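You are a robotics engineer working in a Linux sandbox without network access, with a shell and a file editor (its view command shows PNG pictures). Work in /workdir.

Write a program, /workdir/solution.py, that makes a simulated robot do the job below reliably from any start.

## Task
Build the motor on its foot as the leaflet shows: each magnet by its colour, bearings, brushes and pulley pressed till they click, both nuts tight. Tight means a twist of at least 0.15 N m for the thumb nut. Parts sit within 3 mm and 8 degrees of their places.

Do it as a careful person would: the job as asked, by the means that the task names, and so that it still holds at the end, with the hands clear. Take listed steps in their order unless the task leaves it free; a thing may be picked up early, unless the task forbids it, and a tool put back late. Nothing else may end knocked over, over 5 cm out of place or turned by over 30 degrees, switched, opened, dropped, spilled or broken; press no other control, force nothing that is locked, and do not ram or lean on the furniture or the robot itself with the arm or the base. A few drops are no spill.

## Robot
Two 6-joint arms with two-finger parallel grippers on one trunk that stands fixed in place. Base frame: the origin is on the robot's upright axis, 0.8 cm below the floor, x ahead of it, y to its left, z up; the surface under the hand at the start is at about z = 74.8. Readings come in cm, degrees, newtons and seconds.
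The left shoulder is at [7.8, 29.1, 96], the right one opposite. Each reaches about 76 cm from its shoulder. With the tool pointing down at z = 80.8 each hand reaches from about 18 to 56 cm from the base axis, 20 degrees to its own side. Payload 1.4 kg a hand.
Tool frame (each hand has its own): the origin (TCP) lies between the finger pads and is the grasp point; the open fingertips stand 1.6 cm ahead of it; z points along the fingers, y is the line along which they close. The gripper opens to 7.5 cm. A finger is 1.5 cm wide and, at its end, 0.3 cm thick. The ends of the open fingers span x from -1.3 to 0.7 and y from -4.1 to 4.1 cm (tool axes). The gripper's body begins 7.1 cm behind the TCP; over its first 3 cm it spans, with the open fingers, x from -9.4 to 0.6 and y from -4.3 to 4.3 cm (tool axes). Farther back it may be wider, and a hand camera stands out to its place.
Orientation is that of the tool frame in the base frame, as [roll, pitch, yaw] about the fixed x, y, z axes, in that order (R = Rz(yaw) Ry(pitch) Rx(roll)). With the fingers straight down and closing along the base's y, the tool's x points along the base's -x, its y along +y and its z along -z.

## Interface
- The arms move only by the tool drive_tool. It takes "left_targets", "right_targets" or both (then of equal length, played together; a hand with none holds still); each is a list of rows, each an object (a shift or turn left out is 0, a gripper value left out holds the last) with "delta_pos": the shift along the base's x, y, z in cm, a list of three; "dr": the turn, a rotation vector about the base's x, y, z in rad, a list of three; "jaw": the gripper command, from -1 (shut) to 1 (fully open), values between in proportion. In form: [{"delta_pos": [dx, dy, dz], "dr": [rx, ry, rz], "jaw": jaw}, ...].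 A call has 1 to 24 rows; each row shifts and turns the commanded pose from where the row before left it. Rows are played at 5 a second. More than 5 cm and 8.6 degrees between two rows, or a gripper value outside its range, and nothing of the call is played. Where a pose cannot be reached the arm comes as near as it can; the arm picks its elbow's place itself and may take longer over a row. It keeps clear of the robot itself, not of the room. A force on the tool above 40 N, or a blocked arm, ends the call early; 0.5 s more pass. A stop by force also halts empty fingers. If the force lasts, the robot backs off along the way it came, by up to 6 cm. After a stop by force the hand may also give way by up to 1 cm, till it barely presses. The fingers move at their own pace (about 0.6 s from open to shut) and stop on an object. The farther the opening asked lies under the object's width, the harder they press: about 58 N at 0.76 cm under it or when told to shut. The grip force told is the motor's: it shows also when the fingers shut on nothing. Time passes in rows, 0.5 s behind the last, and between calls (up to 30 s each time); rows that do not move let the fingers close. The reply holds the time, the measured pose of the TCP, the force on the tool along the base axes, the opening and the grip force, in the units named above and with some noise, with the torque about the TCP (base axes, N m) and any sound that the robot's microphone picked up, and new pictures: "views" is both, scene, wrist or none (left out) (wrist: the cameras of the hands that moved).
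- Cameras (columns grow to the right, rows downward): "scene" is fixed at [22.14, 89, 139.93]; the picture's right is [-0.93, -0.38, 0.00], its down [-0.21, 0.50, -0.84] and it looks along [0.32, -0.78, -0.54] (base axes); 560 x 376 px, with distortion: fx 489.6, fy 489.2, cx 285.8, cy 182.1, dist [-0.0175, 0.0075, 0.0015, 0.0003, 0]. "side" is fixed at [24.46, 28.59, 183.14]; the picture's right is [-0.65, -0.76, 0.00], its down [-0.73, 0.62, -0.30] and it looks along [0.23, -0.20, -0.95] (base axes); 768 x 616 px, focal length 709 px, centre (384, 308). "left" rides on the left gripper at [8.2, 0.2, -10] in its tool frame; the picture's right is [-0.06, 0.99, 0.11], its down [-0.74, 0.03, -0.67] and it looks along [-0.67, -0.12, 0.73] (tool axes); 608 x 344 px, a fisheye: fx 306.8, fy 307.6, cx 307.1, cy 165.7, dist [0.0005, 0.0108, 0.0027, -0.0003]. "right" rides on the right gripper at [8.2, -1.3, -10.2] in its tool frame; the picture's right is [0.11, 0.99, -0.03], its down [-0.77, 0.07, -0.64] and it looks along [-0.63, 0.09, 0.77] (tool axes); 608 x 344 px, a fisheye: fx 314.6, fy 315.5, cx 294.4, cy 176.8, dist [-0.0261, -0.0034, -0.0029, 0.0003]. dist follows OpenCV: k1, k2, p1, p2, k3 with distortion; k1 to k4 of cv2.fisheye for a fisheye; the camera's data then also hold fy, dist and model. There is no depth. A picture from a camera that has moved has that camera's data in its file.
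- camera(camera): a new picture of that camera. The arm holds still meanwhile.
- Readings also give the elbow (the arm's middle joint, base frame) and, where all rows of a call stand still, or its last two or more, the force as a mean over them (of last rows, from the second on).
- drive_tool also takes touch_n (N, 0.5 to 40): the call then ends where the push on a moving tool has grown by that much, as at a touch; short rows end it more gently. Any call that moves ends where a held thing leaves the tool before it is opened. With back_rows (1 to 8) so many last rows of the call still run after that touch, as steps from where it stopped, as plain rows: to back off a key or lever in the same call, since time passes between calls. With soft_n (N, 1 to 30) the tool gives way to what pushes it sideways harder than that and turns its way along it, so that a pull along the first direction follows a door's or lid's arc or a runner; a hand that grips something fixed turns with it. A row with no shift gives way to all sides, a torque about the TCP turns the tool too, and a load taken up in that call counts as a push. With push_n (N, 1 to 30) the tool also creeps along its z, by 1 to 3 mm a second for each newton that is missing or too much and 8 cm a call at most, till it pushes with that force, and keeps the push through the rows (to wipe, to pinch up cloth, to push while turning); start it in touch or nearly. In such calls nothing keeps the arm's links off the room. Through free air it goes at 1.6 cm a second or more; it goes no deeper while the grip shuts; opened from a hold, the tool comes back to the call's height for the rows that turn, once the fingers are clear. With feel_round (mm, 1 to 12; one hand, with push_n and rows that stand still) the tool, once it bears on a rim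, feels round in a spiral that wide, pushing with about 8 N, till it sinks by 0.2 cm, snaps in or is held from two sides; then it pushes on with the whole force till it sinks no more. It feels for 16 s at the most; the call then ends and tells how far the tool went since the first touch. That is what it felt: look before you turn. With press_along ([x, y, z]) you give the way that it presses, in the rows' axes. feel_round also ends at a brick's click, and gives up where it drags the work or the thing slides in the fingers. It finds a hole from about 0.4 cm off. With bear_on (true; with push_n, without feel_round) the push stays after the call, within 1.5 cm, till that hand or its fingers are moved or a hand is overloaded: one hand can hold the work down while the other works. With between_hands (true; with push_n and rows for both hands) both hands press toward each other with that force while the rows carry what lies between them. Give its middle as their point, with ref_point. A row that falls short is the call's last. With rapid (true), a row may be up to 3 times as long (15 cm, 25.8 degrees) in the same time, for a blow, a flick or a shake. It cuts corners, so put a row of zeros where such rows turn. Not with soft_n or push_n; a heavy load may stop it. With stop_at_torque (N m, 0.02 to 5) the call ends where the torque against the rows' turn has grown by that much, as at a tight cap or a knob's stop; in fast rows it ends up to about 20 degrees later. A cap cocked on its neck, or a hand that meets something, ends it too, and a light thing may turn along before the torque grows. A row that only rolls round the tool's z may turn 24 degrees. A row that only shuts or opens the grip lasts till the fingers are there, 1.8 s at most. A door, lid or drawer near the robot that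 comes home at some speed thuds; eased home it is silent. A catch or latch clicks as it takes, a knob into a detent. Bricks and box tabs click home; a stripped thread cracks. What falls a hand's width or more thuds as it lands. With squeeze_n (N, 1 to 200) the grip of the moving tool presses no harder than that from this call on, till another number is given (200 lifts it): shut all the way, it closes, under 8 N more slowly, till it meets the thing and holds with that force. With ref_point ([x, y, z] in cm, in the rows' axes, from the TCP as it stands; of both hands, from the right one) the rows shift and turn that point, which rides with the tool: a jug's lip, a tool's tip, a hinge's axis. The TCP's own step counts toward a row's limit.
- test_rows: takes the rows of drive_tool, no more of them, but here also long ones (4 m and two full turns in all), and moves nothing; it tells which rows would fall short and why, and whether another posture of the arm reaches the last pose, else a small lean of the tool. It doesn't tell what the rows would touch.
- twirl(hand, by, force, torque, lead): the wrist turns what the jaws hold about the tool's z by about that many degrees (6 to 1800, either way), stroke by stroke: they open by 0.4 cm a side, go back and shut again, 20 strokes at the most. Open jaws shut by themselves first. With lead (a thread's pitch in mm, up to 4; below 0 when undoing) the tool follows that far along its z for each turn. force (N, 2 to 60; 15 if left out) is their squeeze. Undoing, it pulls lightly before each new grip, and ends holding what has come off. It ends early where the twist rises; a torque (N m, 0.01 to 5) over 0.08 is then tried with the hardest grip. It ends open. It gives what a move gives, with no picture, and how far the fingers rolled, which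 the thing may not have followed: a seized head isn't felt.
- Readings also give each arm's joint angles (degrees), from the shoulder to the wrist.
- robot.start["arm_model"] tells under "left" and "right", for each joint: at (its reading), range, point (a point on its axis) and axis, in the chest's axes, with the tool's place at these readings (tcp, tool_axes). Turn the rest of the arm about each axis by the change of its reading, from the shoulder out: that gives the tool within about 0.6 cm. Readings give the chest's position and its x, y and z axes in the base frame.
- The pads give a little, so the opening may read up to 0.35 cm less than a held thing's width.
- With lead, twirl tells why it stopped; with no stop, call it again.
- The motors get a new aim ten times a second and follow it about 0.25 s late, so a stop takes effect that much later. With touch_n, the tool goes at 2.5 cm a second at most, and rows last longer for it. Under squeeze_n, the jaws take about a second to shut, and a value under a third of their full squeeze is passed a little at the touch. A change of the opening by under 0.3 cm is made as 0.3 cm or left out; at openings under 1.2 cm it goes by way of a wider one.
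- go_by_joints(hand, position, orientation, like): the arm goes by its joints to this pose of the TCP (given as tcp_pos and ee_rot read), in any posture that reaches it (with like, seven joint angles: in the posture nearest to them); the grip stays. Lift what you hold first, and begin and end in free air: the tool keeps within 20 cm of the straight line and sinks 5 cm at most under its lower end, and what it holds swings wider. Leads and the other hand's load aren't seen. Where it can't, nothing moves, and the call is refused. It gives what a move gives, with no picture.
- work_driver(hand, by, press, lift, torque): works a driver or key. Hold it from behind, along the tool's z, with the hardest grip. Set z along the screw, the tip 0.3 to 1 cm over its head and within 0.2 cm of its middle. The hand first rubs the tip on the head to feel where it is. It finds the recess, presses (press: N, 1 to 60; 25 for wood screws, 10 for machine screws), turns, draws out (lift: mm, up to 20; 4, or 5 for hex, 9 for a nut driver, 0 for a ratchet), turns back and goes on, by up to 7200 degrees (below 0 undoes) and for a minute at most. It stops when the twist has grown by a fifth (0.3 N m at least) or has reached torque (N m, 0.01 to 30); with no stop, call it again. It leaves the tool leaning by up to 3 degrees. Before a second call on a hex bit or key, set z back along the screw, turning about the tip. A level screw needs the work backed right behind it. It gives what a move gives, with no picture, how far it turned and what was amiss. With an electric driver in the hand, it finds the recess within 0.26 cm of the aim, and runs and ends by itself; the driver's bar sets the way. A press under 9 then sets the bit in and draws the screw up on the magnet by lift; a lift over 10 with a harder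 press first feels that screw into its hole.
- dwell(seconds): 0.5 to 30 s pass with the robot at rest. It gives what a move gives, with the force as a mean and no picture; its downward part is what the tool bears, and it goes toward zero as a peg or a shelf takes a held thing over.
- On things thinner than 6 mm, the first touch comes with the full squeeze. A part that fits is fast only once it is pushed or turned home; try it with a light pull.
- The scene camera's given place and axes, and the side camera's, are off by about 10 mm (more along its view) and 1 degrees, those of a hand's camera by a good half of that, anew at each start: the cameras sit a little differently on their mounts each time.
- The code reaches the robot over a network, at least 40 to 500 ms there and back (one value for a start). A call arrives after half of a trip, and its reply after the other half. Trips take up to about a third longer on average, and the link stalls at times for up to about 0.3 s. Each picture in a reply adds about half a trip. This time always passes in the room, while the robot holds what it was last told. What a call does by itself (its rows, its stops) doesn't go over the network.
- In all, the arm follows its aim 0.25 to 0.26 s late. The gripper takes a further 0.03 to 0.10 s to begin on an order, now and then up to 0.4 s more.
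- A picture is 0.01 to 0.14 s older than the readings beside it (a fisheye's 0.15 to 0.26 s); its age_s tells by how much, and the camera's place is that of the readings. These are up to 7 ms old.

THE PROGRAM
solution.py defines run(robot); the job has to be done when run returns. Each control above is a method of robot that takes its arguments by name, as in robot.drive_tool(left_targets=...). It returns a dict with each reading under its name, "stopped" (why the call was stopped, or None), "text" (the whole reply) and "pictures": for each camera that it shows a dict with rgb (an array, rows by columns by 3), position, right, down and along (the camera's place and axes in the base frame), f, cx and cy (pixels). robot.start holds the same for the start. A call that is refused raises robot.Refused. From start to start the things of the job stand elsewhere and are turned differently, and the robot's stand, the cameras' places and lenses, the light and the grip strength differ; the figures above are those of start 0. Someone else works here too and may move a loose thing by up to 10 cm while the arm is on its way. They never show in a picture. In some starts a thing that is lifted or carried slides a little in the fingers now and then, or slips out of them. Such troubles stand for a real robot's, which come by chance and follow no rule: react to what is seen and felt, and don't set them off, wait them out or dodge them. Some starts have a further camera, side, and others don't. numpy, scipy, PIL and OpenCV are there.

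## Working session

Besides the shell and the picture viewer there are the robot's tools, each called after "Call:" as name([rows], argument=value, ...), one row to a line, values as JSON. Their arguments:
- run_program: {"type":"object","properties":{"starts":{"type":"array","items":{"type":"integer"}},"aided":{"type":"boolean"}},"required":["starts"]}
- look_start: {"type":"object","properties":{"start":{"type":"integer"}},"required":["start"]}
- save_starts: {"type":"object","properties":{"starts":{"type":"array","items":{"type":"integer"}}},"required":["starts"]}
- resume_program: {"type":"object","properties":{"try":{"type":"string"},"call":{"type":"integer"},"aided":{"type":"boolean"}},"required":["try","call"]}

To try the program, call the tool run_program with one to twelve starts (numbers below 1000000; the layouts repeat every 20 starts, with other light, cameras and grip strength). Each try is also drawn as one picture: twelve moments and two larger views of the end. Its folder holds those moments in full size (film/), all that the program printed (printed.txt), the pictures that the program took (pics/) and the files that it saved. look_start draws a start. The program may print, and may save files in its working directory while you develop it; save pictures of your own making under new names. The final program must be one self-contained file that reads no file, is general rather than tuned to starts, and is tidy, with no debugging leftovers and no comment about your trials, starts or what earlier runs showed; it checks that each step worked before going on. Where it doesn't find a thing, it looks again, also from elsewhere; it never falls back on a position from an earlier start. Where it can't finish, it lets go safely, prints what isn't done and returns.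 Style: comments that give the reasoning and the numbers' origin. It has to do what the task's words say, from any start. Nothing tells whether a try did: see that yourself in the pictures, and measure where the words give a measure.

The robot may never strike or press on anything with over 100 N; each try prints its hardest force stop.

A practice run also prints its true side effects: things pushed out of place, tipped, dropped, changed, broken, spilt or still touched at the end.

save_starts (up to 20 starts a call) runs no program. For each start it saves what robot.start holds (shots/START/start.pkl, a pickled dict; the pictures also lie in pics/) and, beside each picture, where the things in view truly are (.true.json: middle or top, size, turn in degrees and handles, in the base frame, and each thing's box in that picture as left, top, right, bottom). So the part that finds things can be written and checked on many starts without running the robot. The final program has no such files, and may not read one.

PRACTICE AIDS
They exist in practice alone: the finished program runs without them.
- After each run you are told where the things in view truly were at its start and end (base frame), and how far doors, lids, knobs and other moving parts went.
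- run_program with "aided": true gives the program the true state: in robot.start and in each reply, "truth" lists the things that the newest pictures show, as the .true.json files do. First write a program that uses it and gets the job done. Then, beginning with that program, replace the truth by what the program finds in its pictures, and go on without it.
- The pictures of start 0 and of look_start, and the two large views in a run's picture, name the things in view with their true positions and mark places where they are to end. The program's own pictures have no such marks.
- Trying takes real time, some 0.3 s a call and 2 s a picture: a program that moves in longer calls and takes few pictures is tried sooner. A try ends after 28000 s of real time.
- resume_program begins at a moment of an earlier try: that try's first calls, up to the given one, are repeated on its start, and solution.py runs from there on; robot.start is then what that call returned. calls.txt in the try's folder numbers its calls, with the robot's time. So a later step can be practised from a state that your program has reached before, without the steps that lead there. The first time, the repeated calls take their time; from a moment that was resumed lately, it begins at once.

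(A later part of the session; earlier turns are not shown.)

```bash
cd /workdir && cat src/m_job.py
```

```text
# ---------------------------------------------------------------- the job

SHAFT_TOP, STUD_TOP = 10.88, 9.55
TRIES = 6


def heading(arm, near):
    return near + signed_angle(-compass(near)[0], arm.tool()[:3, 0], UP)


class Job(Fitter):
    def on(self, kind, x=0.0, y=0.0, z=0.0, turn=0.0):
        """A pose given in the axes and nominal lengths of a part of the motor."""
        return self.fitted(kind).T @ pose(about(UP, turn), np.array([x, y, z]) * self.scale)

    def fitted(self, kind):
        return next(body for body in self.motor if body.kind == kind)

    def clicks(self):
        return sum(arm.clicks for arm in self.arms)

    def bring(self, kind, seats, rise, liking=little_lean):
        """Fetches a part and holds it 2 cm above where its way into one of the seats begins, rise above that seat."""
        if not any(body.kind == kind for body in self.loose()):
            raise Failure(f"no {kind} is found")
        body = min((body for body in self.loose() if body.kind == kind), key=lambda body: np.linalg.norm(body.T[:2, 3] - seats[0, :2, 3]))
        arm = self.fetch(body, seats, rise * self.scale, liking)
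        seat = self.best_goal(arm, seats, liking(arm, seats @ inverse(arm.hold)), rise * self.scale)
        self.go(arm, shifted(seat @ inverse(arm.hold), (rise * self.scale + 2) * UP))
        self.look_at_motor(arm)
        return arm, body, seat

    def lead(self, arm, seat, kind, *mouth, depth=0.15):
        """Leads the held part, turned as in its seat, through a point of a part of the motor."""
        target = self.fitted(kind)
        self.enter(arm, lambda: pose(seat[:3, :3], target.world(mouth)), target, depth=depth)

    def find_parts(self):
        if not self.table.weight.any():
            self.take_stock(self.survey())
        self.look_again()
        if not self.motor:
            raise Failure("no foot is found")

    def place_foot(self):
        foot = self.motor[0]
        for limit, content in ((3, 1.0), (10, 2.0), (30, 4.0), (30, 6.0)):
            if awkwardness(self.arms, foot.T) < content:
                return
            t0 = time.time()
            drag = Drag(self.room, self.arms, foot, limit, self.rng)
            say("drag", "%.1f" % drag.cost, drag.way[-1][:2, 3], "%.0f" % signed_angle(np.eye(3)[0], drag.way[-1][:3, 0], UP), "w %.1f" % drag.grasp.width, [b.kind for b in drag.blockers], "%.0fs" % (time.time() - t0))
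            if awkwardness(self.arms, drag.way[-1]) > awkwardness(self.arms, foot.T) - 1:
                continue
            self.put_aside(drag.blockers, drag.balls)
            arm = drag.grasp.arm
            if self.room.arm_gaps(arm, arm_balls(arm, drag.angles, OPEN)).min() < 2:
                self.go(arm.other, HOME)
            self.pinch(drag.grasp)
            stopped = arm.follow(arm.line(*drag.way[1:] @ inverse(arm.hold)), 1.2, free=False)
            say("  dragged", stopped, arm.force, difference(arm.tool() @ arm.hold, drag.way[-1]) * [57, 57, 57, 1, 1, 1])
            self.let_go(arm, 1.5, 3)
            foot.T = resting(foot, self.table.z)
            self.find_motor()

    def press_bearing(self, arm, body, seat, clicks):
        self.let_go(arm, 0.6, 1.5)
        body.T = seat
        for _ in range(3):
            if self.clicks() <= clicks:
                self.press(body, 0.95, 1.3)
        if self.clicks() <= clicks:
            raise Failure("the bearing doesn't click")
        self.verify(arm, body, seat)

    def fit_lower_bearing(self):
        arm, body, seat = self.bring("bearing", spun(self.on("foot", z=1.75)), 0.45)
        clicks = self.clicks()
        self.lead(arm, seat, "foot", 0, 0, 2.2, depth=0.1)
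        self.press_bearing(arm, body, seat, clicks)

    def fit_magnet(self, kind, turn):
        arm, body, seat = self.bring(kind, (self.on("foot", z=1.6, turn=turn) @ pose(None, [0, -0.06, 0]))[None], 0.1)
        point = np.array([0, 2, 0]) * self.scale
        arm.follow(arm.line(shifted(seat @ inverse(arm.hold), UP)), 0.8)
        self.sight(arm, self.motor[0], point)
        self.lower(arm, self.aim(arm, seat, point) + 0.3, apply(arm.hold, point))
        self.look_at_motor(arm)
        say("  at", apply(inverse(seat), body.T[:3, 3]))
        self.let_go(arm, 0.8, 3)
        self.verify(arm, body, seat)

    def fit_armature(self):
        arm, body, seat = self.bring("armature", spun(self.on("foot", z=1.8)), 2.7)
        self.lead(arm, seat, "foot", 0, 0, 4.5)
        self.lead(arm, seat, "foot", 0, 0, 2.5)
        self.sink(arm, seat)
        self.let_go(arm, 2.2, 4.5)
        self.verify(arm, body, seat)

    def onto_shaft(self, kind, height):
        arm, body, seat = self.bring(kind, spun(self.on("armature", z=height)), SHAFT_TOP - height)
        self.lead(arm, seat, "armature", 0, 0, SHAFT_TOP)
        self.sink(arm, seat)
        return arm, body, pose(seat[:3, :3], self.on("armature", z=height)[:3, 3])

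    def fit_spacer(self):
        arm, body, seat = self.onto_shaft("spacer", 5.08)
        self.let_go(arm, 1.4, 6)
        self.verify(arm, body, seat)

    def fit_can(self):
        arm, body, seat = self.bring("can", spun(self.on("foot", z=1.6)), 10.8)
        arm.follow(arm.line(shifted(seat @ inverse(arm.hold), 7.3 * self.scale * UP)), 1.2)
        self.look_at_motor(arm)
        self.lead(arm, seat, "armature", 0, 0, 5.08)
        self.lead(arm, seat, "foot", 0, 0, 6.0)
        self.sink(arm, seat)
        self.let_go(arm, 2, 7)
        self.verify(arm, body, seat)

    def fit_shield(self):
        arm, body, seat = self.bring("shield", spun(self.on("foot", z=7.8), 2), 4.9)
        self.lead(arm, seat, "armature", 0, 0, SHAFT_TOP)
        # The shield draws the shaft upright.
        for kind, height in (("armature", 1.8), ("spacer", 6.88)):
            self.fitted(kind).T = self.on("foot", z=height)
        self.lead(arm, seat, "foot", 0, 0, STUD_TOP)
        self.sink(arm, seat)
        self.let_go(arm, 2, 5)
        self.verify(arm, body, seat)

    def fit_upper_bearing(self):
        clicks = self.clicks()
        arm, body, seat = self.onto_shaft("bearing", 7.1)
        self.press_bearing(arm, body, shifted(seat, -0.25 * UP), clicks)

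    def fit_brush(self, y):
        arm, body, seat = self.bring("brush", spun(self.on("shield", y=y, z=0.85 - 1.72), 2), 1.72, any_lean)
        clicks = self.clicks()
        self.lead(arm, seat, "shield", 0, y, 0.85)
        self.sink(arm, shifted(seat, 0.15 * UP))
        self.click_home(arm, [0, 0, 1], clicks)
        self.let_go(arm, 0.6, 4)
        self.verify(arm, body, seat)

    def click_home(self, arm, point, clicks):
        for _ in range(2):
            if self.clicks() <= clicks:
                self.bear_down(arm, apply(arm.hold, point))
        if self.clicks() <= clicks:
            raise Failure(f"the {arm.held.kind} doesn't click")

    def stroke(self, arm, nut, x):
        """The headings between which a hand can turn about a stud without touching anything but its nut."""
        headings = np.arange(-200, 201, 5.0)
        free = np.isfinite(rating(self.room, arm, downward(self.motor[0].world([x, 0, 9.15]), headings), 3.4, nut))
        run = max((list(group) for good, group in itertools.groupby(range(len(free)), free.__getitem__) if good), key=len, default=[0])
        return headings[run[-1]], headings[run[0]]

    def swing(self, arm, point, start, end, **options):
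        headings = np.linspace(heading(arm, start), end, int(abs(end - start) / 7.5) + 2)[1:]
        if arm.follow(list(arm.kin.solve(downward(point, headings))[0]), 5.0, **options):
            raise Failure("the hand was stopped as it turned")

    def turn_nut(self, arm, nut, twist, gap=-np.inf):
        """Runs a nut down, stroke by stroke, till it resists with a twist (N m) or only a gap is left under it."""
        x = math.copysign(STUD, self.motor[0].local(nut.T[:3, 3])[0])
        first, last = self.stroke(arm, nut, x)
        if first - last < 45:
            raise Failure("there is no room to turn the nut")
        say("turn nut", x, twist, gap, arm.side, first, last)
        self.go(arm.other, HOME)
        if not arm.held:
            self.go(arm, downward(nut.world([0, 0, 2]), [first])[0], 3.4)
            self.look_at_motor(arm)
        for _ in range(30):
            left = self.fitted("shield").local(nut.T[:3, 3])[2] - 0.85
            if left < gap:
                return
            if not arm.held:
                T = downward(nut.world([0, 0, 0.5]), [first])[0]
                arm.follow(arm.line(T), 0.8)
                arm.trim(T, across=0.2, along=0.15, tilt=4, tries=2)
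                arm.grip(0)
            arm.held, felt, out = None, 0.0, []
            now = start = heading(arm, first)
            while now > last and felt < twist:
                to = max(last, now - (360 if left > 0.25 else 20 if felt < 0.1 else 8))
                self.swing(arm, nut.world([0, 0, 0.5]), now, to, free=False, push=-3 * UP)
                now, felt = to, arm.torque[2] - arm.band(arm.q)[5] * STIFFNESS[5]
                out.append("%.0f/%.0f" % (100 * felt, 17.5 * (abs((arm.command - arm.q)[5]) - arm.band(arm.q)[5])))
            tip = nut.local(apply(arm.tool(), TIP))
            arm.grip(3.4)
            self.slide(arm, 1.5 * UP)
            views = [self.look_at_motor(arm, 0.1)]
            if felt < twist:
                self.swing(arm, nut.world([0, 0, 2]), now, first)
                views.append(self.look_at_motor(arm))
            nut.T = self.on("foot", x, 0, self.motor[0].local(nut.T[:3, 3])[2] - 0.075 * (start - now) / 360)
            fit = Fit([nut], views, spread(0, (0, 0, 0.1)), self.room.without(nut))
            say(" stroke", *out, "tip", tip, "gap %.2f" % (self.fitted("shield").local(nut.T[:3, 3])[2] - 0.85), "%.2f" % fit.support, self.clicks(), tr("shield"))
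            if felt >= twist:
                return
        raise Failure("the nut doesn't come tight")

    def start_nut(self, x):
        """Puts a nut on its stud and runs it down nearly to the shield. Tightened alone, it would lever the shield up."""
        nut = next((body for body in self.motor if body.kind == "nut" and x * self.motor[0].local(body.T[:3, 3])[0] > 0), None)
        if not nut:
            seats = spun(self.on("foot", x, 0, 9.15))
            spans = {arm: np.ptp(self.stroke(arm, None, x)) for arm in self.arms}
            arm, nut, seat = self.bring("nut", seats, 0.4, lambda arm, tools: (lean(tools) / 4) ** 2 + (200 / (spans[arm] + 1)) ** 2)
            first, _ = self.stroke(arm, nut, x)
            seat = self.best_goal(arm, seats, 30 * (seats @ inverse(arm.hold))[:, :3, 0] @ compass(first - 10)[0])
            self.go(arm, shifted(seat @ inverse(arm.hold), 2.4 * UP))
            self.look_at_motor(arm)
            self.lead(arm, seat, "foot", x, 0, STUD_TOP)
            self.motor.append(nut)
            self.turners[nut] = arm
        self.turn_nut(self.turners[nut], nut, 0.15, 0.1)

    def tighten_nuts(self):
        for twist in (0.1, 0.25, 0.25):
            for nut, arm in reversed(self.turners.items()):
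                self.turn_nut(arm, nut, twist)

    def fit_fan(self):
        arm, body, seat = self.onto_shaft("fan", 7.6)
        self.let_go(arm, 0.7, 3.5)
        self.verify(arm, body, seat @ pose(about(UP, signed_angle(seat[:3, 0], body.T[:3, 0], UP))))

    def fit_pulley(self):
        clicks = self.clicks()
        arm, body, seat = self.onto_shaft("pulley", 9.7)
        self.click_home(arm, [0, 0, 0.7], clicks)
        self.let_go(arm, 1, 3)
        self.verify(arm, body, seat)

    def free_hands(self):
        """Lays down on the table whatever the hands still hold."""
        for arm in self.arms:
            body = arm.held
            arm.held = None
            arm.play([arm.q] * 3, push=np.zeros(3))
            if body in self.loose() and arm.width > arm.grasp.width - 0.6:
                arm.held = body
                self.go(arm, HOME)
                self.set_down(arm, self.stops(body))
            elif body or arm.reply[arm.side + "_grip_force"] > 5:
                arm.grip(min(arm.width + 1, OPEN))
                if body in self.loose():
                    body.T = arm.tool() @ arm.hold
                    self.forget(body)

    def attempt(self, step, *details):
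        for again in range(TRIES):
            try:
                if again:
                    self.free_hands()
                    if self.motor:
                        self.find_motor()
                        self.look_again()
                step(*details)
                return True
            except (Failure, self.robot.Refused) as trouble:
                say("FAILURE", trouble, [f.name for f in traceback.extract_tb(trouble.__traceback__)][1:], tr(""))
                print(f"Trouble: {trouble}.")
        return False

    def steps(self):
        return [("finding the parts", self.find_parts), ("placing the foot", self.place_foot),
                ("the lower bearing", self.fit_lower_bearing),
                ("the red magnet", self.fit_magnet, "red magnet", 180), ("the blue magnet", self.fit_magnet, "blue magnet", 0),
                ("the armature", self.fit_armature), ("the spacer", self.fit_spacer), ("the can", self.fit_can),
                ("the shield", self.fit_shield), ("the upper bearing", self.fit_upper_bearing),
                ("the first brush", self.fit_brush, WINDOW), ("the second brush", self.fit_brush, -WINDOW),
                ("the first nut", self.start_nut, STUD), ("the second nut", self.start_nut, -STUD),
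                ("tightening the nuts", self.tighten_nuts), ("the fan", self.fit_fan), ("the pulley", self.fit_pulley)]
```

```bash
cd /workdir && cat src/j_hands.py
```

```text
# ---------------------------------------------------------------- looking, picking and placing

# Postures whose pictures overlap and cover an arm's side of the table, with the fingers 15 cm or more above it.
SURVEY = np.array([[-35, 12, 92, 76, 90, 0], [-25, 42, 58, 70, 90, -80], [-10, 42, 58, 80, 110, 70], [0, 0, 110, 70, 90, 0],
                   [10, 42, 58, 75, 70, -70], [25, 45, 55, 60, 90, 0], [30, 42, 58, 75, 70, 85], [50, 25, 80, 75, 105, 90],
                   [50, 10, 95, 75, 90, 20]], float)
HAND_HEIGHT = 25.0                     # the hands start about this far above the table


class Worker:
    def __init__(self, robot):
        self.robot = robot
        self.arms = left, right = [Arm(robot, "left"), Arm(robot, "right")]
        left.other, right.other = right, left
        self.table = Table(left.reading[2, 3] - HAND_HEIGHT)
        self.room = Room(self.table)
        self.rng = np.random.default_rng(0)
        self.motor, self.keep_free, self.last_seen = [], [], []
        self.scale, self.turners = None, {}

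    def picture(self, arm):
        reply = self.robot.camera(camera=arm.side)
        return View(arm, reply["pictures"][arm.side])

    def look(self, arm):
        view = self.picture(arm)
        self.table.register(view)
        arm.believe(view.T @ inverse(arm.mount))
        return view

    def survey(self):
        views = []
        self.arms[1].follow([SURVEY[0]])
        for arm in self.arms:
            own = []
            for q in SURVEY:
                arm.follow([q], 4.0, jaw=0)
                own.append(self.picture(arm))
            arm.follow([HOME], 4.0, jaw=OPEN)
            own.append(self.picture(arm))
            find_mount(arm, own[::3])
            views += own
        for view in views:
            view.T = view.predicted()
        self.table.calibrate(self.arms, views)
        return views

    def sweep(self):
        """New views of the whole table, each from a little beside a posture of the survey."""
        views = []
        for arm in self.arms:
            self.go(arm.other, HOME)
            for q in SURVEY + self.rng.uniform(-1, 1, SURVEY.shape) * [7, 0, 0, 5, 5, 20]:
                with contextlib.suppress(Failure):
                    self.go(arm, q, 0)
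                    views.append(self.look(arm))
        return views

    def look_round(self, point):
        """Views of a point from above, from up to four different sides."""
        views = []
        for arm in self.arms * 2:
            q = outlooks(self.room, arm, point, self.rng, 24, 40)
            if len(q):
                eyes = unit((arm.kin.forward(q) @ arm.mount)[:, :3, 3] - point)
                alike = sum(np.exp(6 * eyes @ unit(view.T[:3, 3] - point) - 6) for view in views)
                with contextlib.suppress(Failure):
                    self.go(arm, q[(travel(arm, q) / 60 + 2 * alike - 2 * eyes[:, 2]).argmin()], OPEN)
                    views.append(self.look(arm))
        return views

    def missing(self):
        known = [body.kind for body in self.room.bodies]
        return [kind for kind, (_, count) in KIT.items() for _ in range(count - known.count(kind))]

    def forget(self, body):
        if body in self.room.without(*self.motor):
            self.room.bodies.remove(body)
            self.last_seen.append(np.r_[body.middle()[:2], self.table.z])

    def take_stock(self, views):
        """Looks in views for what is missing: first the foot, which tells the kit's size, then the block, which may hold parts."""
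        if not views:
            return
        finder = Finder(self.room, views, self.room.bodies)
        if not self.motor:
            self.motor = finder.collect(["foot"], None)
            self.room.bodies += self.motor
        if self.motor:
            self.scale = self.motor[0].scale
            for wanted in ({"block"}, KIT.keys() - {"block"}):
                new = finder.collect([kind for kind in self.missing() if kind in wanted], self.scale)
                say("found", *[f"{b.kind[:5]}{b.middle()[:2].round(1)}{b.T[2,2]:.0f}/{b.merit:.2f}" for b in new])
                self.room.bodies += new
        self.room.map_unknown()

    def look_again(self):
        """Looks for missing parts where they were last seen, then in the block, then all over the table."""
        places = self.last_seen + [body.middle() for body in self.room.bodies if body.kind == "block" and "brush" in self.missing()]
        self.last_seen = []
        for place in [*places, None]:
            if self.missing():
                say("LOOK AGAIN", self.missing(), place)
                self.take_stock(self.sweep() if place is None else self.look_round(place))

    def headroom(self, arm, T, width):
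        """How far above pose T the hand is out from between things."""
        heights = np.array([0, 1.5, 3, 4.5, 6, 8, 10, 12])
        q, margins = arm.kin.solve([shifted(T, height * UP) for height in heights])
        count = max(np.cumprod(margins > 3).sum(), 1)
        gaps = self.room.gaps(arm_balls(arm, q[:count], width), (arm.held,)).min(1)
        return heights[np.minimum(gaps, 1.8).argmax()]

    def go(self, arm, goal, jaw=None):
        """Moves through free air to a tool pose or to joint angles; the other arm makes way if it has to."""
        width = arm.width if jaw is None else jaw
        rise = self.headroom(arm, arm.tool(), arm.width)
        if rise:
            self.slide(arm, rise * UP, 1.5)
        T = goal if np.ndim(goal) == 2 else arm.kin.forward(goal)
        rise = self.headroom(arm, T, width)
        q = arm.kin.solve([shifted(T, rise * UP), T])[0]
        free = self.room.arm_gaps(arm, arm_balls(arm, q, width)).min() > 0
        corners = self.room.route(arm, q[0], width) if free else None
        if corners is None and goal is not HOME and np.abs(arm.other.angles() - HOME).max() > 5:
            self.go(arm.other, HOME)
            corners = self.room.route(arm, q[0], width)
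        if corners is None:
            raise Failure(f"the {arm.side} arm finds no free way")
        if np.abs(q[0] - arm.q).max() > 20:
            arm.residue = np.zeros(6)
        stopped = arm.follow(corners, jaw=jaw) or rise and arm.follow(arm.line(shifted(T, 0.8 * rise * UP), T), 1.2)
        if stopped:
            raise Failure(f"the {arm.side} arm was stopped: {stopped}")

    def slide(self, arm, shift, step=1.0, **options):
        return arm.follow(arm.line(shifted(arm.tool(), shift)), step, **options)

    def locate(self, arm, body, turn, shift):
        """Finds a body on the table anew. It lies at a known height, so a misfit in height is the camera's."""
        view = self.look(arm)
        bases = [spread((0, 0, k * turn), (k * shift, k * shift, 0.08)) for k in (1, 3)]
        fit = widening_fit([body], [view], bases, self.room.without(body), 0.4)
        body.T = shifted(body.T, -fit.twist[5] * UP)
        arm.believe(shifted(arm.tool(), -fit.twist[5] * UP))
        return fit

    def pinch(self, grasp):
        arm, body = grasp.arm, grasp.body
        T = body.T @ inverse(grasp.hold)
        rise = min(body.corners()[:, 2].max() - apply(T, TIP)[2], 2.5) + 1.8
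        self.go(arm, shifted(T, rise * UP), grasp.opening)
        fit = self.locate(arm, body, 4, 0.3)
        say("pick", body.kind, arm.side, "lean %.0f open %.1f" % (lean(arm.tool()), grasp.opening), fit.twist[2:], "sup %.2f" % fit.support)
        if fit.support < 0.23:
            self.forget(body)
            raise Failure(f"the {body.kind} isn't where it was")
        T = body.T @ inverse(grasp.hold)
        arm.follow(arm.line(shifted(T, (rise - 1.3) * UP)), 1.0)
        arm.follow(arm.line(shifted(T, 0.2 * UP)), 0.7)
        fit = self.locate(arm, body, 1, 0.1)
        T = body.T @ inverse(grasp.hold)
        e0 = apply(T, TIP) - apply(arm.tool(), TIP)
        e1 = arm.trim(T)
        say("  refit", fit.twist[3:], "err", e0, e1)
        arm.grip(0)
        self.feel_hold(grasp)

    def scoop(self, body, block):
        """Takes a brush that lies in the block's round pocket. The tapered fingers only fit in as they close."""
        headings, leans = (a.ravel() for a in np.meshgrid(np.arange(-180, 180, 4), np.arange(20, 49, 4)))
        opening = 2.3 * body.scale

        def poses(depth):
            # This offset from the pocket's middle lets both edges of the fingers meet its rim together.
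            aside = compass(*headings) * (0.027 * leans - 0.47)[:, None]
            return downward(block.world([POCKET, 0, 2.4 - depth]) + aside + np.outer(0.6 * np.sin(np.radians(leans)), UP), headings, leans)

        tools = poses(0.7)
        costs = np.array([rating(self.room, arm, tools, opening, block) + reach_cost(self.room, arm, poses(1.7)) for arm in self.arms])
        side, k = np.unravel_index((costs + leans / 12 + 12 * np.abs(tools[:, :3, 1] @ body.T[:3, 2])).argmin(), costs.shape)
        if np.isinf(costs.min()):
            raise Failure("no hand can get at the pocket")
        arm = self.arms[side]
        self.go(arm, poses(-2.5)[k], opening)
        self.locate(arm, block, 2, 0.3)
        way = arm.sinking(TIP) / arm.sinking(TIP)[2]
        arm.follow(arm.line(shifted(poses(1.0)[k], 1.4 * way)), 0.7)
        self.locate(arm, block, 0.5, 0.1)
        fit = self.locate(arm, body, 5, 0.15)
        e = arm.trim(shifted(poses(1.0)[k], 1.3 * way), across=0.06, along=0.3)
        say("scoop", arm.side, headings[k], leans[k], "skew", arm.tool()[:3, 1] @ body.T[:3, 2], e, fit.support, block.local(body.middle()))
        self.lower(arm, 0.8)
        for width in (opening, opening - 0.31, opening - 0.62):
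            arm.play([arm.command] * 2, jaw=width)
            self.land(arm)
            say("  at", arm.width, block.local(apply(arm.tool(), [0.63, 0, 1.6])), arm.force)
            self.views = [self.picture(arm)]
            snap(self, "scoop")
        arm.grip(0)
        self.locate(arm, block, 2, 0.3)
        self.feel_hold(Grasp(arm, body, None, 1.18 * body.scale, opening, np.sign(arm.tool()[:3, 1] @ body.T[:3, 0]) * np.eye(3)[0]))
        self.lift(arm)
        self.set_down(arm, self.stops(body))

    def feel_hold(self, grasp):
        """Checks what the shut fingers hold."""
        arm, body = grasp.arm, grasp.body
        skew, tips = signed_angle(body.T[:3, :3] @ grasp.way, arm.tool()[:3, 1], UP), apply(arm.tool(), TIP)
        body.T = pose(about(UP, skew), tips) @ shifted(body.T, -tips)
        fit = self.locate(arm, body, 3 + 0.2 * abs(skew), 0.15 + 0.005 * abs(skew))
        say("  width", arm.width, "%.2f" % grasp.width, "skew %.0f moved" % skew, fit.twist[2:], "sup %.2f" % fit.support)
        if abs(arm.width + 0.15 - grasp.width) > 0.45:
            arm.grip(min(arm.width + 0.6, OPEN))
            self.slide(arm, 3 * UP)
            self.forget(body)
            raise Failure(f"the fingers missed the {body.kind}")
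        arm.held, arm.hold, arm.grasp = body, inverse(arm.tool()) @ body.T, grasp._replace(width=arm.width + 0.15)

    def lift(self, arm):
        weight = WEIGHTS.get(arm.held.kind, 0.1) * self.scale ** 3
        arm.expect_weight(0.4 * weight)
        self.slide(arm, 3 * UP, push=weight * UP)

    def let_go(self, arm, spare, rise):
        arm.held.T, arm.held = arm.tool() @ arm.hold, None
        arm.grip(min(arm.grasp.width + spare, OPEN))
        self.slide(arm, rise * UP)

    def best_goal(self, arm, goals, extra=0.0, rise=0.0):
        """Of several poses, the one in which the part is best set down as it now sits in the fingers."""
        tools = goals @ inverse(arm.hold)
        for lift in (0.1, 0.4):
            costs = rating(self.room, arm, shifted(tools, lift * UP), arm.grasp.opening, arm.held, rise) + extra
            if np.isfinite(costs.min(initial=np.inf)):
                return goals[costs.argmin()]
        raise Failure(f"the {arm.held.kind} can't be set down as it is held")

    def set_down(self, arm, goals, extra=0.0):
        body, goal = arm.held, self.best_goal(arm, goals, extra)
        self.go(arm, shifted(goal @ inverse(arm.hold), 2 * UP))
        self.measure_hold(arm, [self.look(arm)])
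        T = goal @ inverse(arm.hold)
        arm.follow(arm.line(shifted(T, 0.5 * UP)), 0.8)
        self.land(arm)
        say("  down", difference(arm.tool(), T) * [57, 57, 57, 1, 1, 1])
        self.let_go(arm, arm.grasp.opening - arm.grasp.width, max(3.5, body.corners()[:, 2].max() - apply(T, TIP)[2]))
        body.T = resting(body, self.table.z)
        fit = self.locate(arm, body, 4, 0.4)
        say("  rests", fit.twist[2:], "sup %.2f" % fit.support, tr(body.kind))
        if fit.support < 0.23:
            self.forget(body)
            raise Failure(f"the {body.kind} didn't stay where it was set down")

    def lower(self, arm, depth, point=TIP):
        """Lowers the hand by the shoulder alone, so that no other joint breaks loose."""
        turn = depth / -arm.sinking(point)[2]
        return arm.play([arm.q + [0, arm.band(arm.q)[1] + turn * share, 0, 0, 0, 0] for share in np.linspace(0, 1, 7)])

    def land(self, arm, point=TIP):
        """Lowers the hand, half a centimetre at a time, till something bears it."""
        for _ in range(5):
            before, turn = apply(arm.tool(), point)[2], 0.5 / -arm.sinking(point)[2]
            start = max(arm.command[1], arm.q[1] + arm.band(arm.q)[1])
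            arm.play([np.r_[arm.q[0], start + turn * share, arm.q[2:]] for share in (0.3, 0.7, 1)])
            if before - apply(arm.tool(), point)[2] < 0.2:
                break

    def measure_hold(self, arm, views):
        """Finds how the part sits in the fingers: it can turn about their closing line and slide between the pads."""
        body = arm.held
        body.T = arm.tool() @ arm.hold
        basis = np.kron(np.eye(2), arm.tool()[:3, :3]) @ spread((0.7, 2.5, 0.7), (0.15, 0.05, 0.15))
        fit = widening_fit([body], views, (basis, 3 * basis), self.room.without(body), 0.38, pivot=apply(arm.tool(), TIP))
        before, arm.hold = arm.hold, inverse(arm.tool()) @ body.T
        say("  weight %.1f" % arm.push[2], "hold change", difference(arm.hold, before) * [57, 57, 57, 1, 1, 1], "sup %.2f" % fit.support, fit.count, np.sqrt(np.diag(fit.doubt)) * [57, 57, 57, 10, 10, 10])
        return fit

    def free_spots(self, body, count=6):
        """Places on the table that an arm reaches easily, with the most room round them; some lie between the arms."""
        spots = np.array([[x, y, self.table.z] for x in range(30, 54, 2) for y in range(-36, 37, 2)], float)
        room = np.min([other.distance(spots + 0.5 * UP) - 0.4 * np.ptp(other.corners()[:, 2]) for other in self.room.without(body)], 0)
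        reach = np.array([np.linalg.norm((spots - arm.kin.base)[:, :2], axis=1) for arm in self.arms])
        costs = 10 / np.maximum(room - 0.6 * body.shape.radius, 0.01) + np.clip(reach.max(0) - 52, 0, 10) / 6
        costs += np.maximum(np.abs(reach.min(0) - 40) - 5, 0)
        for balls in self.keep_free:
            low = balls[balls[:, 2] - balls[:, 3] < body.corners()[:, 2].max() + 2]
            if len(low):
                costs[(cdist(spots[:, :2], low[:, :2]) - low[:, 3]).min(1) < body.shape.radius + 1.5] = np.inf
        found = []
        while len(found) < count and costs.min() < 12:
            found.append(spots[costs.argmin()])
            costs[np.linalg.norm(spots - found[-1], axis=1) < 7] = np.inf
        return found

    def stops(self, body):
        """Poses in which the body can be laid down for a change of grasp."""
        faces = [resting(body, self.table.z)]
        if body.kind not in ("brush", "armature") and not upright(body):
            # Set on its end a little askew, a squat part rights itself; that spares the hand some of the quarter turn.
            faces += [pose(about([1, 0, 0], tilt)) for tilt in (-5, 5, 175, 185)[:4 if body.kind in TWO_ENDED else 2]]
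        centred = [shifted(T, -body.at(T).middle() * [1, 1, 0]) for T in faces]
        centred = [grounded(body.at(T), 0.0) for T in centred]
        return np.reshape([spun(pose(None, spot), 12) @ T for spot in self.free_spots(body) for T in centred], (-1, 4, 4))

    def fetch(self, body, goals, rise, liking):
        """Takes a body so that it can be set into one of the goal poses, changing the grasp on the table if need be."""
        for _ in range(7):
            if body.kind in TWO_ENDED and body.T[2, 2] < -0.7:
                body.T = reversed_pose(body, body.T)
            t0 = time.time()
            try:
                plan = Transfer(self.room, self.arms, body, goals, self.stops(body), liking, rise, self.rng)
            except Failure:
                self.get_at(body)
                continue
            say("fetch", body.kind, "hops", len(plan.best_way()) // 2, "cost %.1f" % plan.onward[0], "%.1fs" % (time.time() - t0))
            arm = plan.grasp.arm
            self.pinch(plan.grasp)
            self.lift(arm)
            if plan.direct:
                return arm
            self.set_down(arm, plan.ends, plan.end_costs)
        raise Failure(f"the {body.kind} can't be brought into a good grasp")

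    def get_at(self, body):
        """Helps where no plain grasp is found."""
        for block in self.room.bodies:
            if block.kind == "block" and np.linalg.norm(block.local(body.middle()) - [POCKET, 0, 1]) < 1.5:
                return self.scoop(body, block)
        return self.make_room(body)

    def loose(self):
        return [body for body in self.room.without(*self.motor) if body.kind in PINCHES]

    def put_aside(self, bodies, balls):
        """Moves loose parts to where they don't touch the balls."""
        self.keep_free.append(balls)
        try:
            for body in sorted(bodies, key=lambda body: body.T[0, 3]):
                goals = self.stops(body)
                self.set_down(self.fetch(body, goals, 0.0, any_lean), goals)
        finally:
            self.keep_free.pop()

    def make_room(self, body):
        """Clears away the fewest parts that keep an arm from a body."""
        movable, options = [other for other in self.loose() if other is not body], []
        for arm in self.arms:
            poses, rows = trial_grasps(body, body.corners()[:, 2].min(), self.rng, 3000)
            chosen = self.rng.permutation(np.flatnonzero(np.isfinite(reach_cost(self.room, arm, poses))))[:60]
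            for T, width in zip(poses[chosen], rows[chosen, 0]):
                balls = swollen(arm, arm_balls(arm, arm.kin.solve(T)[0], min(width + 1, OPEN)))
                if self.room.gaps(balls, (body, *movable)).min() > 0:
                    options.append(([other for other in movable if (other.distance(balls[:, :3]) - balls[:, 3]).min() < 0.3], balls))
        if not options or len(self.keep_free) > 2:
            raise Failure(f"no hand can get at the {body.kind}")
        say("make room", body.kind, [b.kind for b in min(options, key=lambda option: len(option[0]))[0]])
        self.put_aside(*min(options, key=lambda option: len(option[0])))
```

```bash
cd /workdir && cat src/k_fitter.py src/c_arm.py
```

```text
# ---------------------------------------------------------------- guiding a part to its place

class Fitter(Worker):
    def tie(self, view):
        """Fits the motor's edges in a view, within what is doubtful of the view's own pose."""
        copies, lever = [body.at(body.T) for body in self.motor], np.eye(6)
        lever[3:, :3] = np.cross(np.eye(3), view.T[:3, 3] - copies[0].middle())
        doubt = lever @ np.linalg.inv(view.information) @ lever.T * 4 + spread(0.1, 0.04) ** 2
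        return Fit(copies, [view], np.linalg.cholesky(doubt), self.room.without(*self.motor), rounds=2, search=False, zoom=0.0)

    def look_at_motor(self, arm, shaken=0.0):
        """A view whose pose is tied to the motor's edges, so that errors of the table's map drop out."""
        view = self.look(arm)
        fit = self.tie(view)
        if shaken or fit.support < 0.27:
            bases = [on_table(8 * shift, shift) for shift in (max(shaken, 0.05), 0.35, 1.2)]
            wide = widening_fit(self.motor, [view], bases, self.room.without(*self.motor), 0.3)
            if np.abs(wide.twist * [6, 6, 6, 1, 1, 1]).max() > 0.1 or wide.support < 0.27:
                say("  motor moved", wide.twist[2:5] * [57, 1, 1], "sup %.2f %.2f" % (fit.support, wide.support), wide.count)
            fit = self.tie(view)
        if fit.support < 0.17 and fit.count > 60:
            self.views = [view]
            snap(self, "lost")
            raise Failure("the motor isn't where it was")
        view.T, view.fit = inverse(fit.change) @ view.T, fit
        arm.believe(view.T @ inverse(arm.mount))
        return view

    def find_motor(self):
        """Finds the foot anew, with all that is on it, and measures the kit's size from close by."""
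        foot, others = self.motor[0], self.room.without(*self.motor)
        views = self.look_round(foot.T[:3, 3])
        if not views:
            raise Failure("there is no room to look at the motor")
        for found in Finder(self.room, views, others).collect(["foot"], self.scale):
            change = found.T @ inverse(foot.T)
            for body in self.motor:
                body.T = change @ body.T
        fit = Fit(self.motor, views, on_table(2, 0.2), others)
        say("motor at", foot.T[:2, 3], "%.0f" % signed_angle(np.eye(3)[0], foot.T[:3, 0], UP), "sup %.2f size %.3f %.3f" % (fit.support, self.scale, fit.size), tr("foot"))
        if fit.support < 0.25:
            raise Failure("the motor isn't found")
        if len(self.motor) == 1:
            self.scale *= fit.size
            for body in self.room.bodies:
                body.scale = self.scale

    def watch(self, arm, bodies, point, known, reach=3.0):
        q = best_outlook(self.room, arm, bodies, point, known, self.rng, reach)
        if q is not None:
            self.go(arm, q, OPEN)
        return self.look_at_motor(arm)

    def aim(self, arm, goal, point):
        """Sets the held part so that the shoulder alone lowers it to its goal pose. Returns how high above that it is."""
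        inside = apply(arm.hold, point)
        for attempt in range(6):
            if is_round(arm.held):
                goal = goal @ pose(about(UP, signed_angle(goal[:3, 0], arm.held.T[:3, 0], goal[:3, 2])))
            T, way = goal @ inverse(arm.hold), arm.sinking(inside) / arm.sinking(inside)[2]
            miss = apply(arm.tool(), inside) - apply(T, inside)
            height, before = miss[2], arm.q
            if attempt == 5:
                break
            if height < 0.15 or np.linalg.norm(miss - way * 0.45) > 0.5:
                arm.follow(arm.line(shifted(T, 1.3 * UP), shifted(T, 0.5 * way)), 0.6, free=height > 0.15)
            else:
                arm.trim(shifted(T, way * np.clip(height, 0.35, 0.6)), inside, across=0.035, along=0.2, tilt=1.0 if arm.held.shape.radius > 4 else 2.0)
            if arm.q is before:
                break
            self.look_at_motor(arm)
        say("  aimed", attempt, miss - way * height, "h %.2f" % height, difference(arm.tool(), T)[:3] * 57)
        return height

    def sight(self, arm, target, point):
        """Measures, with both cameras, the held part and the loose part that it is to go onto."""
        body = arm.held
        views = [self.look_at_motor(arm, 0.05)]
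        views.append(self.watch(arm.other, [body, target], apply(body.T, point), views, max(3.0, body.shape.radius)))
        if target.kind == "armature":
            fit = Fit([target], views, spread((1.5, 1.5, 0), (0.03, 0.03, 0.05)), self.room.without(target), rounds=4, pivot=target.T[:3, 3])
            say("  armature", fit.twist * [57, 57, 57, 1, 1, 1], "sup %.2f" % fit.support, target.T[:2, 2] * 57)
        self.measure_hold(arm, views)
        self.views = views

    def enter(self, arm, gate, target, point=(0, 0, 0), depth=0.15):
        """Leads the held part into an opening; gate() is its pose when it stands at the mouth."""
        for shift in ((0, 0), (0, 0), (0.08, 0), (-0.08, 0), (0, 0.08), (0, -0.08)):
            arm.follow(arm.line(shifted(gate() @ inverse(arm.hold), 1.3 * UP), shifted(gate() @ inverse(arm.hold), 0.7 * UP)), 0.8)
            self.sight(arm, target, point)
            height = self.aim(arm, shifted(gate(), [*shift, 0]), point)
            self.lower(arm, height + 0.7, apply(arm.hold, point))
            self.look_at_motor(arm)
            sunk = apply(gate(), point) - apply(arm.held.T, point)
            say("  enter", shift, "at", -sunk, tr(arm.held.kind)[-2:])
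            snap(self, arm.held.kind)
            if sunk[2] > depth:
                return
        raise Failure(f"the {arm.held.kind} doesn't go in")

    def sink(self, arm, seat):
        """Slides the held part down its guide to a pose; returns how far above that it ends."""
        for _ in range(2):
            self.slide(arm, (seat[2, 3] - arm.held.T[2, 3] - 0.25) * UP, 0.5, free=False)
            self.look_at_motor(arm)
            height = arm.held.T[2, 3] - seat[2, 3]
            say("  sunk to", arm.held.T[:3, 3] - seat[:3, 3])
            if height < 0.2:
                break
        return height

    def bear_down(self, arm, point, most=32):
        """Pushes down, harder and harder, at a point of the tool till something snaps home."""
        arm.push_point, touch, clicks = point, arm.q, arm.clicks
        before = apply(arm.tool(), point)
        try:
            for force in range(5, most + 1, 3):
                if arm.play([touch] * 3, push=-force * UP) or arm.clicks > clicks:
                    break
            say("  press", force, arm.force, apply(arm.tool(), point) - before)
            arm.play([arm.q] * 4, push=np.zeros(3))
        finally:
            arm.push_point = TIP

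    def press(self, body, height, opening):
        """Presses down on a part's top with the fingertips till something clicks."""
        tools = downward(body.world([0, 0, height]), np.arange(-180, 180, 5))
        costs = np.array([rating(self.room, arm, tools, opening, body) + travel(arm, arm.kin.solve(tools)[0]) / 10 for arm in self.arms])
        if np.isinf(costs.min()):
            raise Failure(f"no hand can press the {body.kind}")
        side, k = np.unravel_index(costs.argmin(), costs.shape)
        arm, T = self.arms[side], tools[k]
        if travel(arm, arm.kin.solve(T)[0]) > 8:
            self.go(arm, shifted(T, 1.5 * UP), opening)
        arm.grip(opening)
        arm.follow(arm.line(shifted(T, 1.3 * UP), shifted(T, 0.5 * UP)), 0.8)
        self.look_at_motor(arm)
        way = arm.sinking(TIP) / arm.sinking(TIP)[2]
        arm.trim(shifted(T, 0.4 * way), across=0.07, along=0.2)
        self.lower(arm, (arm.tool() - T)[2, 3] + 0.3)
        say("  touch at", apply(arm.tool(), TIP) - apply(T, TIP))
        self.bear_down(arm, TIP)
        self.slide(arm, 2 * UP)

    def verify(self, arm, body, seat):
        """Sees with both cameras that a part which was let go sits in its place, and counts it to the motor."""
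        for fresh in (False, True):
            body.T, views = seat, []
            for each in (arm, arm.other):
                views.append(self.watch(each, [body], body.middle(), views, body.shape.radius) if fresh else self.look_at_motor(each))
            fit = widening_fit([body], views, (spread(1.5, 0.12), spread(5, 0.5)), self.room.without(body), 0.3)
            miss = fit.twist @ np.kron(np.eye(2), seat[:3, :3])
            self.views = views
            snap(self, "done" + body.kind)
            say("CHECK", body.kind, miss * [57, 57, 57, 1, 1, 1], "sup %.2f" % fit.support, fit.count, tr(body.kind))
            if fit.support > 0.2 and np.linalg.norm(miss[3:]) < 0.3 and np.linalg.norm(miss[:3 - is_round(body)]) < math.radians(8):
                self.motor.append(body)
                return
        if fit.support < 0.25:
            self.forget(body)
        raise Failure(f"the {body.kind} doesn't sit in its place")


# ---------------------------------------------------------------- arms

# Degrees that a joint stays behind its command for friction, unloaded and for each N m it bears, and half its gear play.
FRICTION = np.array([[0.4, 0.55, 0.58, 0.75, 0.75, 0.85], [0, 0.11, 0.06, 0.28, 0, 0]])
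PLAY = np.array([0.17, 0.08, 0.05, 0.1, 0.13, 0.16])
# N m that a motor gives for each degree between command and reading.
STIFFNESS = np.radians([80.0, 80.0, 80.0, 10.0, 10.0, 10.0])
# Degrees that the two bending wrist joints sag, unread, under the level hand's weight.
SAG = (0.8, 0.35)
OPEN = 7.5
TIP = np.array([0.03, 0.0, 1.6])
WORKING = np.array([20.0, 35, 100, 45, 90, 0])
HOME = np.array([-20.0, 8, 98, 74, 90, 0])


class Failure(Exception):
    """A step didn't work; the caller looks again and tries anew."""


class Arm:
    def __init__(self, robot, side):
        self.robot, self.side = robot, side
        self.kin = Kinematics(robot.start, side)
        picture = robot.start["pictures"][side]
        self.lens = Lens(picture)
        self.read(robot.start)
        self.stated_mount = inverse(self.reading) @ stated_pose(picture)
        self.mount = self.stated_mount
        self.offset, self.residue, self.slack = np.zeros(6), np.zeros(6), np.zeros(6)
        self.command, self.friction = self.q.copy(), FRICTION
        self.lag_doubt = np.diag(np.r_[0.3 * FRICTION.ravel(), np.zeros(7)] ** 2)
        self.push, self.push_point = np.zeros(3), TIP
        self.other = self.held = self.hold = self.grasp = None
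        self.clicks = 0

    def read(self, reply):
        side = self.side
        turn = Rotation.from_euler("xyz", reply[side + "_ee_rot"], degrees=True).as_matrix()
        self.reading = pose(turn, reply[side + "_tcp_pos"])
        self.q = self.kin.refine(np.array(reply[side + "_joint angles"])[list(self.kin.JOINTS)], self.reading)
        self.width = reply[side + "_grip_width"]
        self.force = np.array(reply.get(side + "_mean force", reply[side + "_contact_force"]))
        self.torque = np.array(reply[side + "_wrist_torque"])
        self.reply = reply

    def bend(self, q):
        """What the true joint angles have beyond the motors' readings q."""
        pitch, swing = math.radians(180 - q[1] - q[2] - q[3]), math.radians(90 - q[4])
        return self.offset + [0, 0, 0, SAG[0] * math.sin(pitch), SAG[1] * math.sin(swing) * math.cos(pitch), 0]

    def angles(self):
        return self.q + self.bend(self.q) - self.slack + self.residue

    def tool(self):
        return self.kin.forward(self.angles())

    def loads(self, q):
        """A row of ones, and one of the N m that the arm's own weight puts on each joint."""
        moments = np.sin(np.radians([q[1], q[1] + q[2] - 13, 180 - q[1] - q[2] - q[3]])) * [7.7, 4.8, 1.3]
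        return np.abs([np.ones(6), [0, moments.sum(), moments[1:].sum(), moments[2], 0, 0]])

    def band(self, q):
        return (self.friction * self.loads(q)).sum(0)

    def strain(self, q, force):
        """How far the commands must lie beyond the joints for the hand to exert a force at its push point."""
        return self.kin.jacobian(q, apply(self.kin.forward(q), self.push_point))[3:].T @ force / 100 / STIFFNESS

    def play(self, commands, jaw=None, push=None, **options):
        """Plays joint commands as rows, while the hand's force goes over to push. Returns why it stopped early, or None."""
        push = self.push if push is None else np.array(push, float)
        for first in range(0, len(commands), 24):
            part = np.array([self.command, *commands[first:first + 24]])
            strains = [self.strain(q, force) for q, force in zip(part, np.linspace(self.push, push, len(part)))]
            twists = [difference(b, a) for a, b in itertools.pairwise(self.kin.forward(part + strains))]
            rows = [{"delta_pos": twist[3:].tolist(), "dr": twist[:3].tolist()} for twist in twists]
            if jaw is not None:
                rows[0]["jaw"] = float(np.clip(2 * jaw / OPEN - 1, -1, 1))
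            before = self.q
            self.read(self.robot.drive_tool(**{self.side + "_targets": rows}, **options))
            self.clicks += str(self.reply.get("heard")).count("snap") - str(self.reply.get("heard")).count("pop")
            stopped = self.reply["stopped"] or ("out of reach" if "out of reach" in self.reply["text"] else None)
            # Each link trails its motor, by up to the play, on the side from which the motor last came.
            came_from = before - self.slack
            for command in () if stopped else part[1:]:
                came_from = np.where(np.abs(command - part[-1]) > 2 * self.band(self.q) + 0.6, command, came_from)
            self.slack = np.clip(self.q - came_from, -PLAY, PLAY)
            # After a stop the robot goes on from where it has got to.
            self.command, self.push = (self.q.copy(), 0 * push) if stopped else (part[-1], push)
            if self.held and self.width < self.grasp.width - 0.6:
                raise Failure(f"the {self.held.kind} slipped out")
            if stopped:
                return stopped
        return None

    def steps(self, corners, step):
        """Joint commands along a polyline from the present command, at most `step` cm of tool travel apart."""
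        out, last = [], self.command
        for corner in corners:
            J = max((self.kin.jacobian(q) @ np.radians(corner - last) for q in (last, (last + corner) / 2, corner)),
                    key=lambda twist: np.linalg.norm(twist[3:]))
            count = int(max(np.linalg.norm(J[3:]) / step, np.linalg.norm(J[:3]) * 36 / step,
                            np.abs(corner - last).max() * 0.5 / step)) + 1
            out += [last + (corner - last) * (i + 1) / count for i in range(count)]
            last = corner
        return out

    def follow(self, corners, step=3.0, free=True, **options):
        """Goes through sets of true joint angles; each command leads its joint by the friction band and the play."""
        start, motor, slack, way, lead = self.q, self.q, self.slack, np.zeros(6), []
        for corner in corners:
            goal = corner - self.bend(corner) - self.residue
            moves = np.abs(goal + slack - motor) > 0.1
            turned = np.where(moves, np.sign(goal + slack - motor), way)
            if (turned != way).any():
                lead.append(motor + turned * self.band(motor))
            way, slack = turned, np.where(moves, turned * PLAY, slack)
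            motor = np.where(moves, goal + slack, motor)
            lead.append(motor + way * self.band(motor))
        commands = [self.command] + self.steps(lead, step)
        # The last step is eased out, so that no joint overshoots.
        ending = [commands[-1] + (commands[-2] - commands[-1]) * share for share in (0.35, 0.08, 0)]
        stopped = self.play(commands[1:-1] + ending, **options)
        if free and not stopped:
            self.learn_lag(np.where(np.abs(self.q - start) > 0.15, way, 0))
        return stopped

    def learn_lag(self, way):
        """A joint that has just moved rests one band behind its command.

        A Kalman filter shares out what differs among the friction, the commanded pose's slow drift and the load's weight.
        """
        offsets = np.c_[np.degrees(np.linalg.inv(self.kin.jacobian(self.q))), self.strain(self.q, UP)]
        H = np.hstack([*map(np.diag, way * self.loads(self.q)), offsets])[way != 0]
        error = (self.command - self.q - way * self.band(self.q))[way != 0]
        P = self.lag_doubt + np.diag(np.repeat([0, 1e-4, 0.012, 0], [12, 3, 3, 1]) ** 2)
        gain = P @ H.T @ np.linalg.inv(H @ P @ H.T + np.diag(0.25 ** 2 + 0.3 * error ** 2))
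        step, self.lag_doubt = gain @ error, P - gain @ H @ P
        self.friction = self.friction + step[:12].reshape(2, 6)
        self.command, self.push = self.command - offsets @ step[12:], self.push + step[18] * UP

    def expect_weight(self, doubt):
        self.lag_doubt[18], self.lag_doubt[:, 18], self.lag_doubt[18, 18] = 0, 0, doubt ** 2

    def line(self, *poses):
        """Joint angles along the straight ways from the tool's pose through the given ones."""
        way = []
        for a, b in itertools.pairwise((self.tool(), *poses)):
            twist = difference(b, a)
            count = int(max(np.linalg.norm(twist[3:]) / 2.0, np.linalg.norm(twist[:3]) / 0.1)) + 1
            way += [moved(a, twist * (i + 1) / count) for i in range(count)]
        corners, margins = self.kin.solve(way)
        if margins.min() < 1:
            raise Failure("a straight move leaves the arm's reach")
        return list(corners)

    def grip(self, opening, **options):
        self.expect_weight(0)
        self.play([self.q] * 3, jaw=opening, push=np.zeros(3), **options)

    def nudge(self, change):
        """Turns motors by fractions of a degree: their commands creep up to where the friction lets go."""
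        goal, way = self.q + change, np.sign(change)
        for lead in np.arange(-0.3, 1.2, 0.13):
            if not way.any():
                break
            self.play([goal + way * (self.band(goal) + lead)])
            way = np.where((goal - self.q) * way > 0.09, way, 0)

    def sinking(self, point):
        """How a point of the tool moves for each degree by which the shoulder alone lowers the arm."""
        return self.kin.jacobian(self.angles(), apply(self.tool(), point))[3:, 1] * math.radians(1)

    def trim(self, T, point=TIP, across=0.12, along=0.12, tilt=2.5, tries=3):
        """Brings a point of the tool to where pose T has it, by as few joints as will do.

        The tolerances are in cm across and along the way on which the shoulder lowers it, and in degrees.
        """
        way, weight = unit(self.sinking(point)), np.eye(6) / math.radians(tilt)
        weight[3:, 3:] = np.eye(3) / across + np.outer(way, way) * (1 / along - 1 / across)
        for _ in range(tries):
            here = self.tool() @ pose(None, point)
            error = weight @ difference(T @ pose(None, point), here)
            J = weight @ self.kin.jacobian(self.angles(), here[:3, 3]) * math.radians(1)
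            best, change = error @ error - 0.5, np.zeros(6)
            for used in map(np.array, list(itertools.product((0, 1), repeat=6))[1:]):
                x = np.linalg.lstsq(J * used, error, rcond=None)[0] * used
                # A joint that breaks loose jumps by some 0.15 degrees at least, and lands within about 0.1.
                x = np.sign(x) * np.maximum(np.abs(x), 0.15)
                cost = ((J @ x - error) ** 2).sum() + ((J * used * 0.1) ** 2).sum()
                if cost < best:
                    best, change = cost, x
            if not change.any():
                break
            self.nudge(np.where(change != 0, change + np.sign(change) * PLAY - self.slack, 0))
        return apply(T, point) - apply(self.tool(), point)

    def believe(self, T):
        """Takes T, which a picture showed, for the tool's true pose."""
        self.residue = self.residue + self.kin.solve(T)[0] - self.angles()
        if self.held:
            self.held.T = T @ self.hold
```

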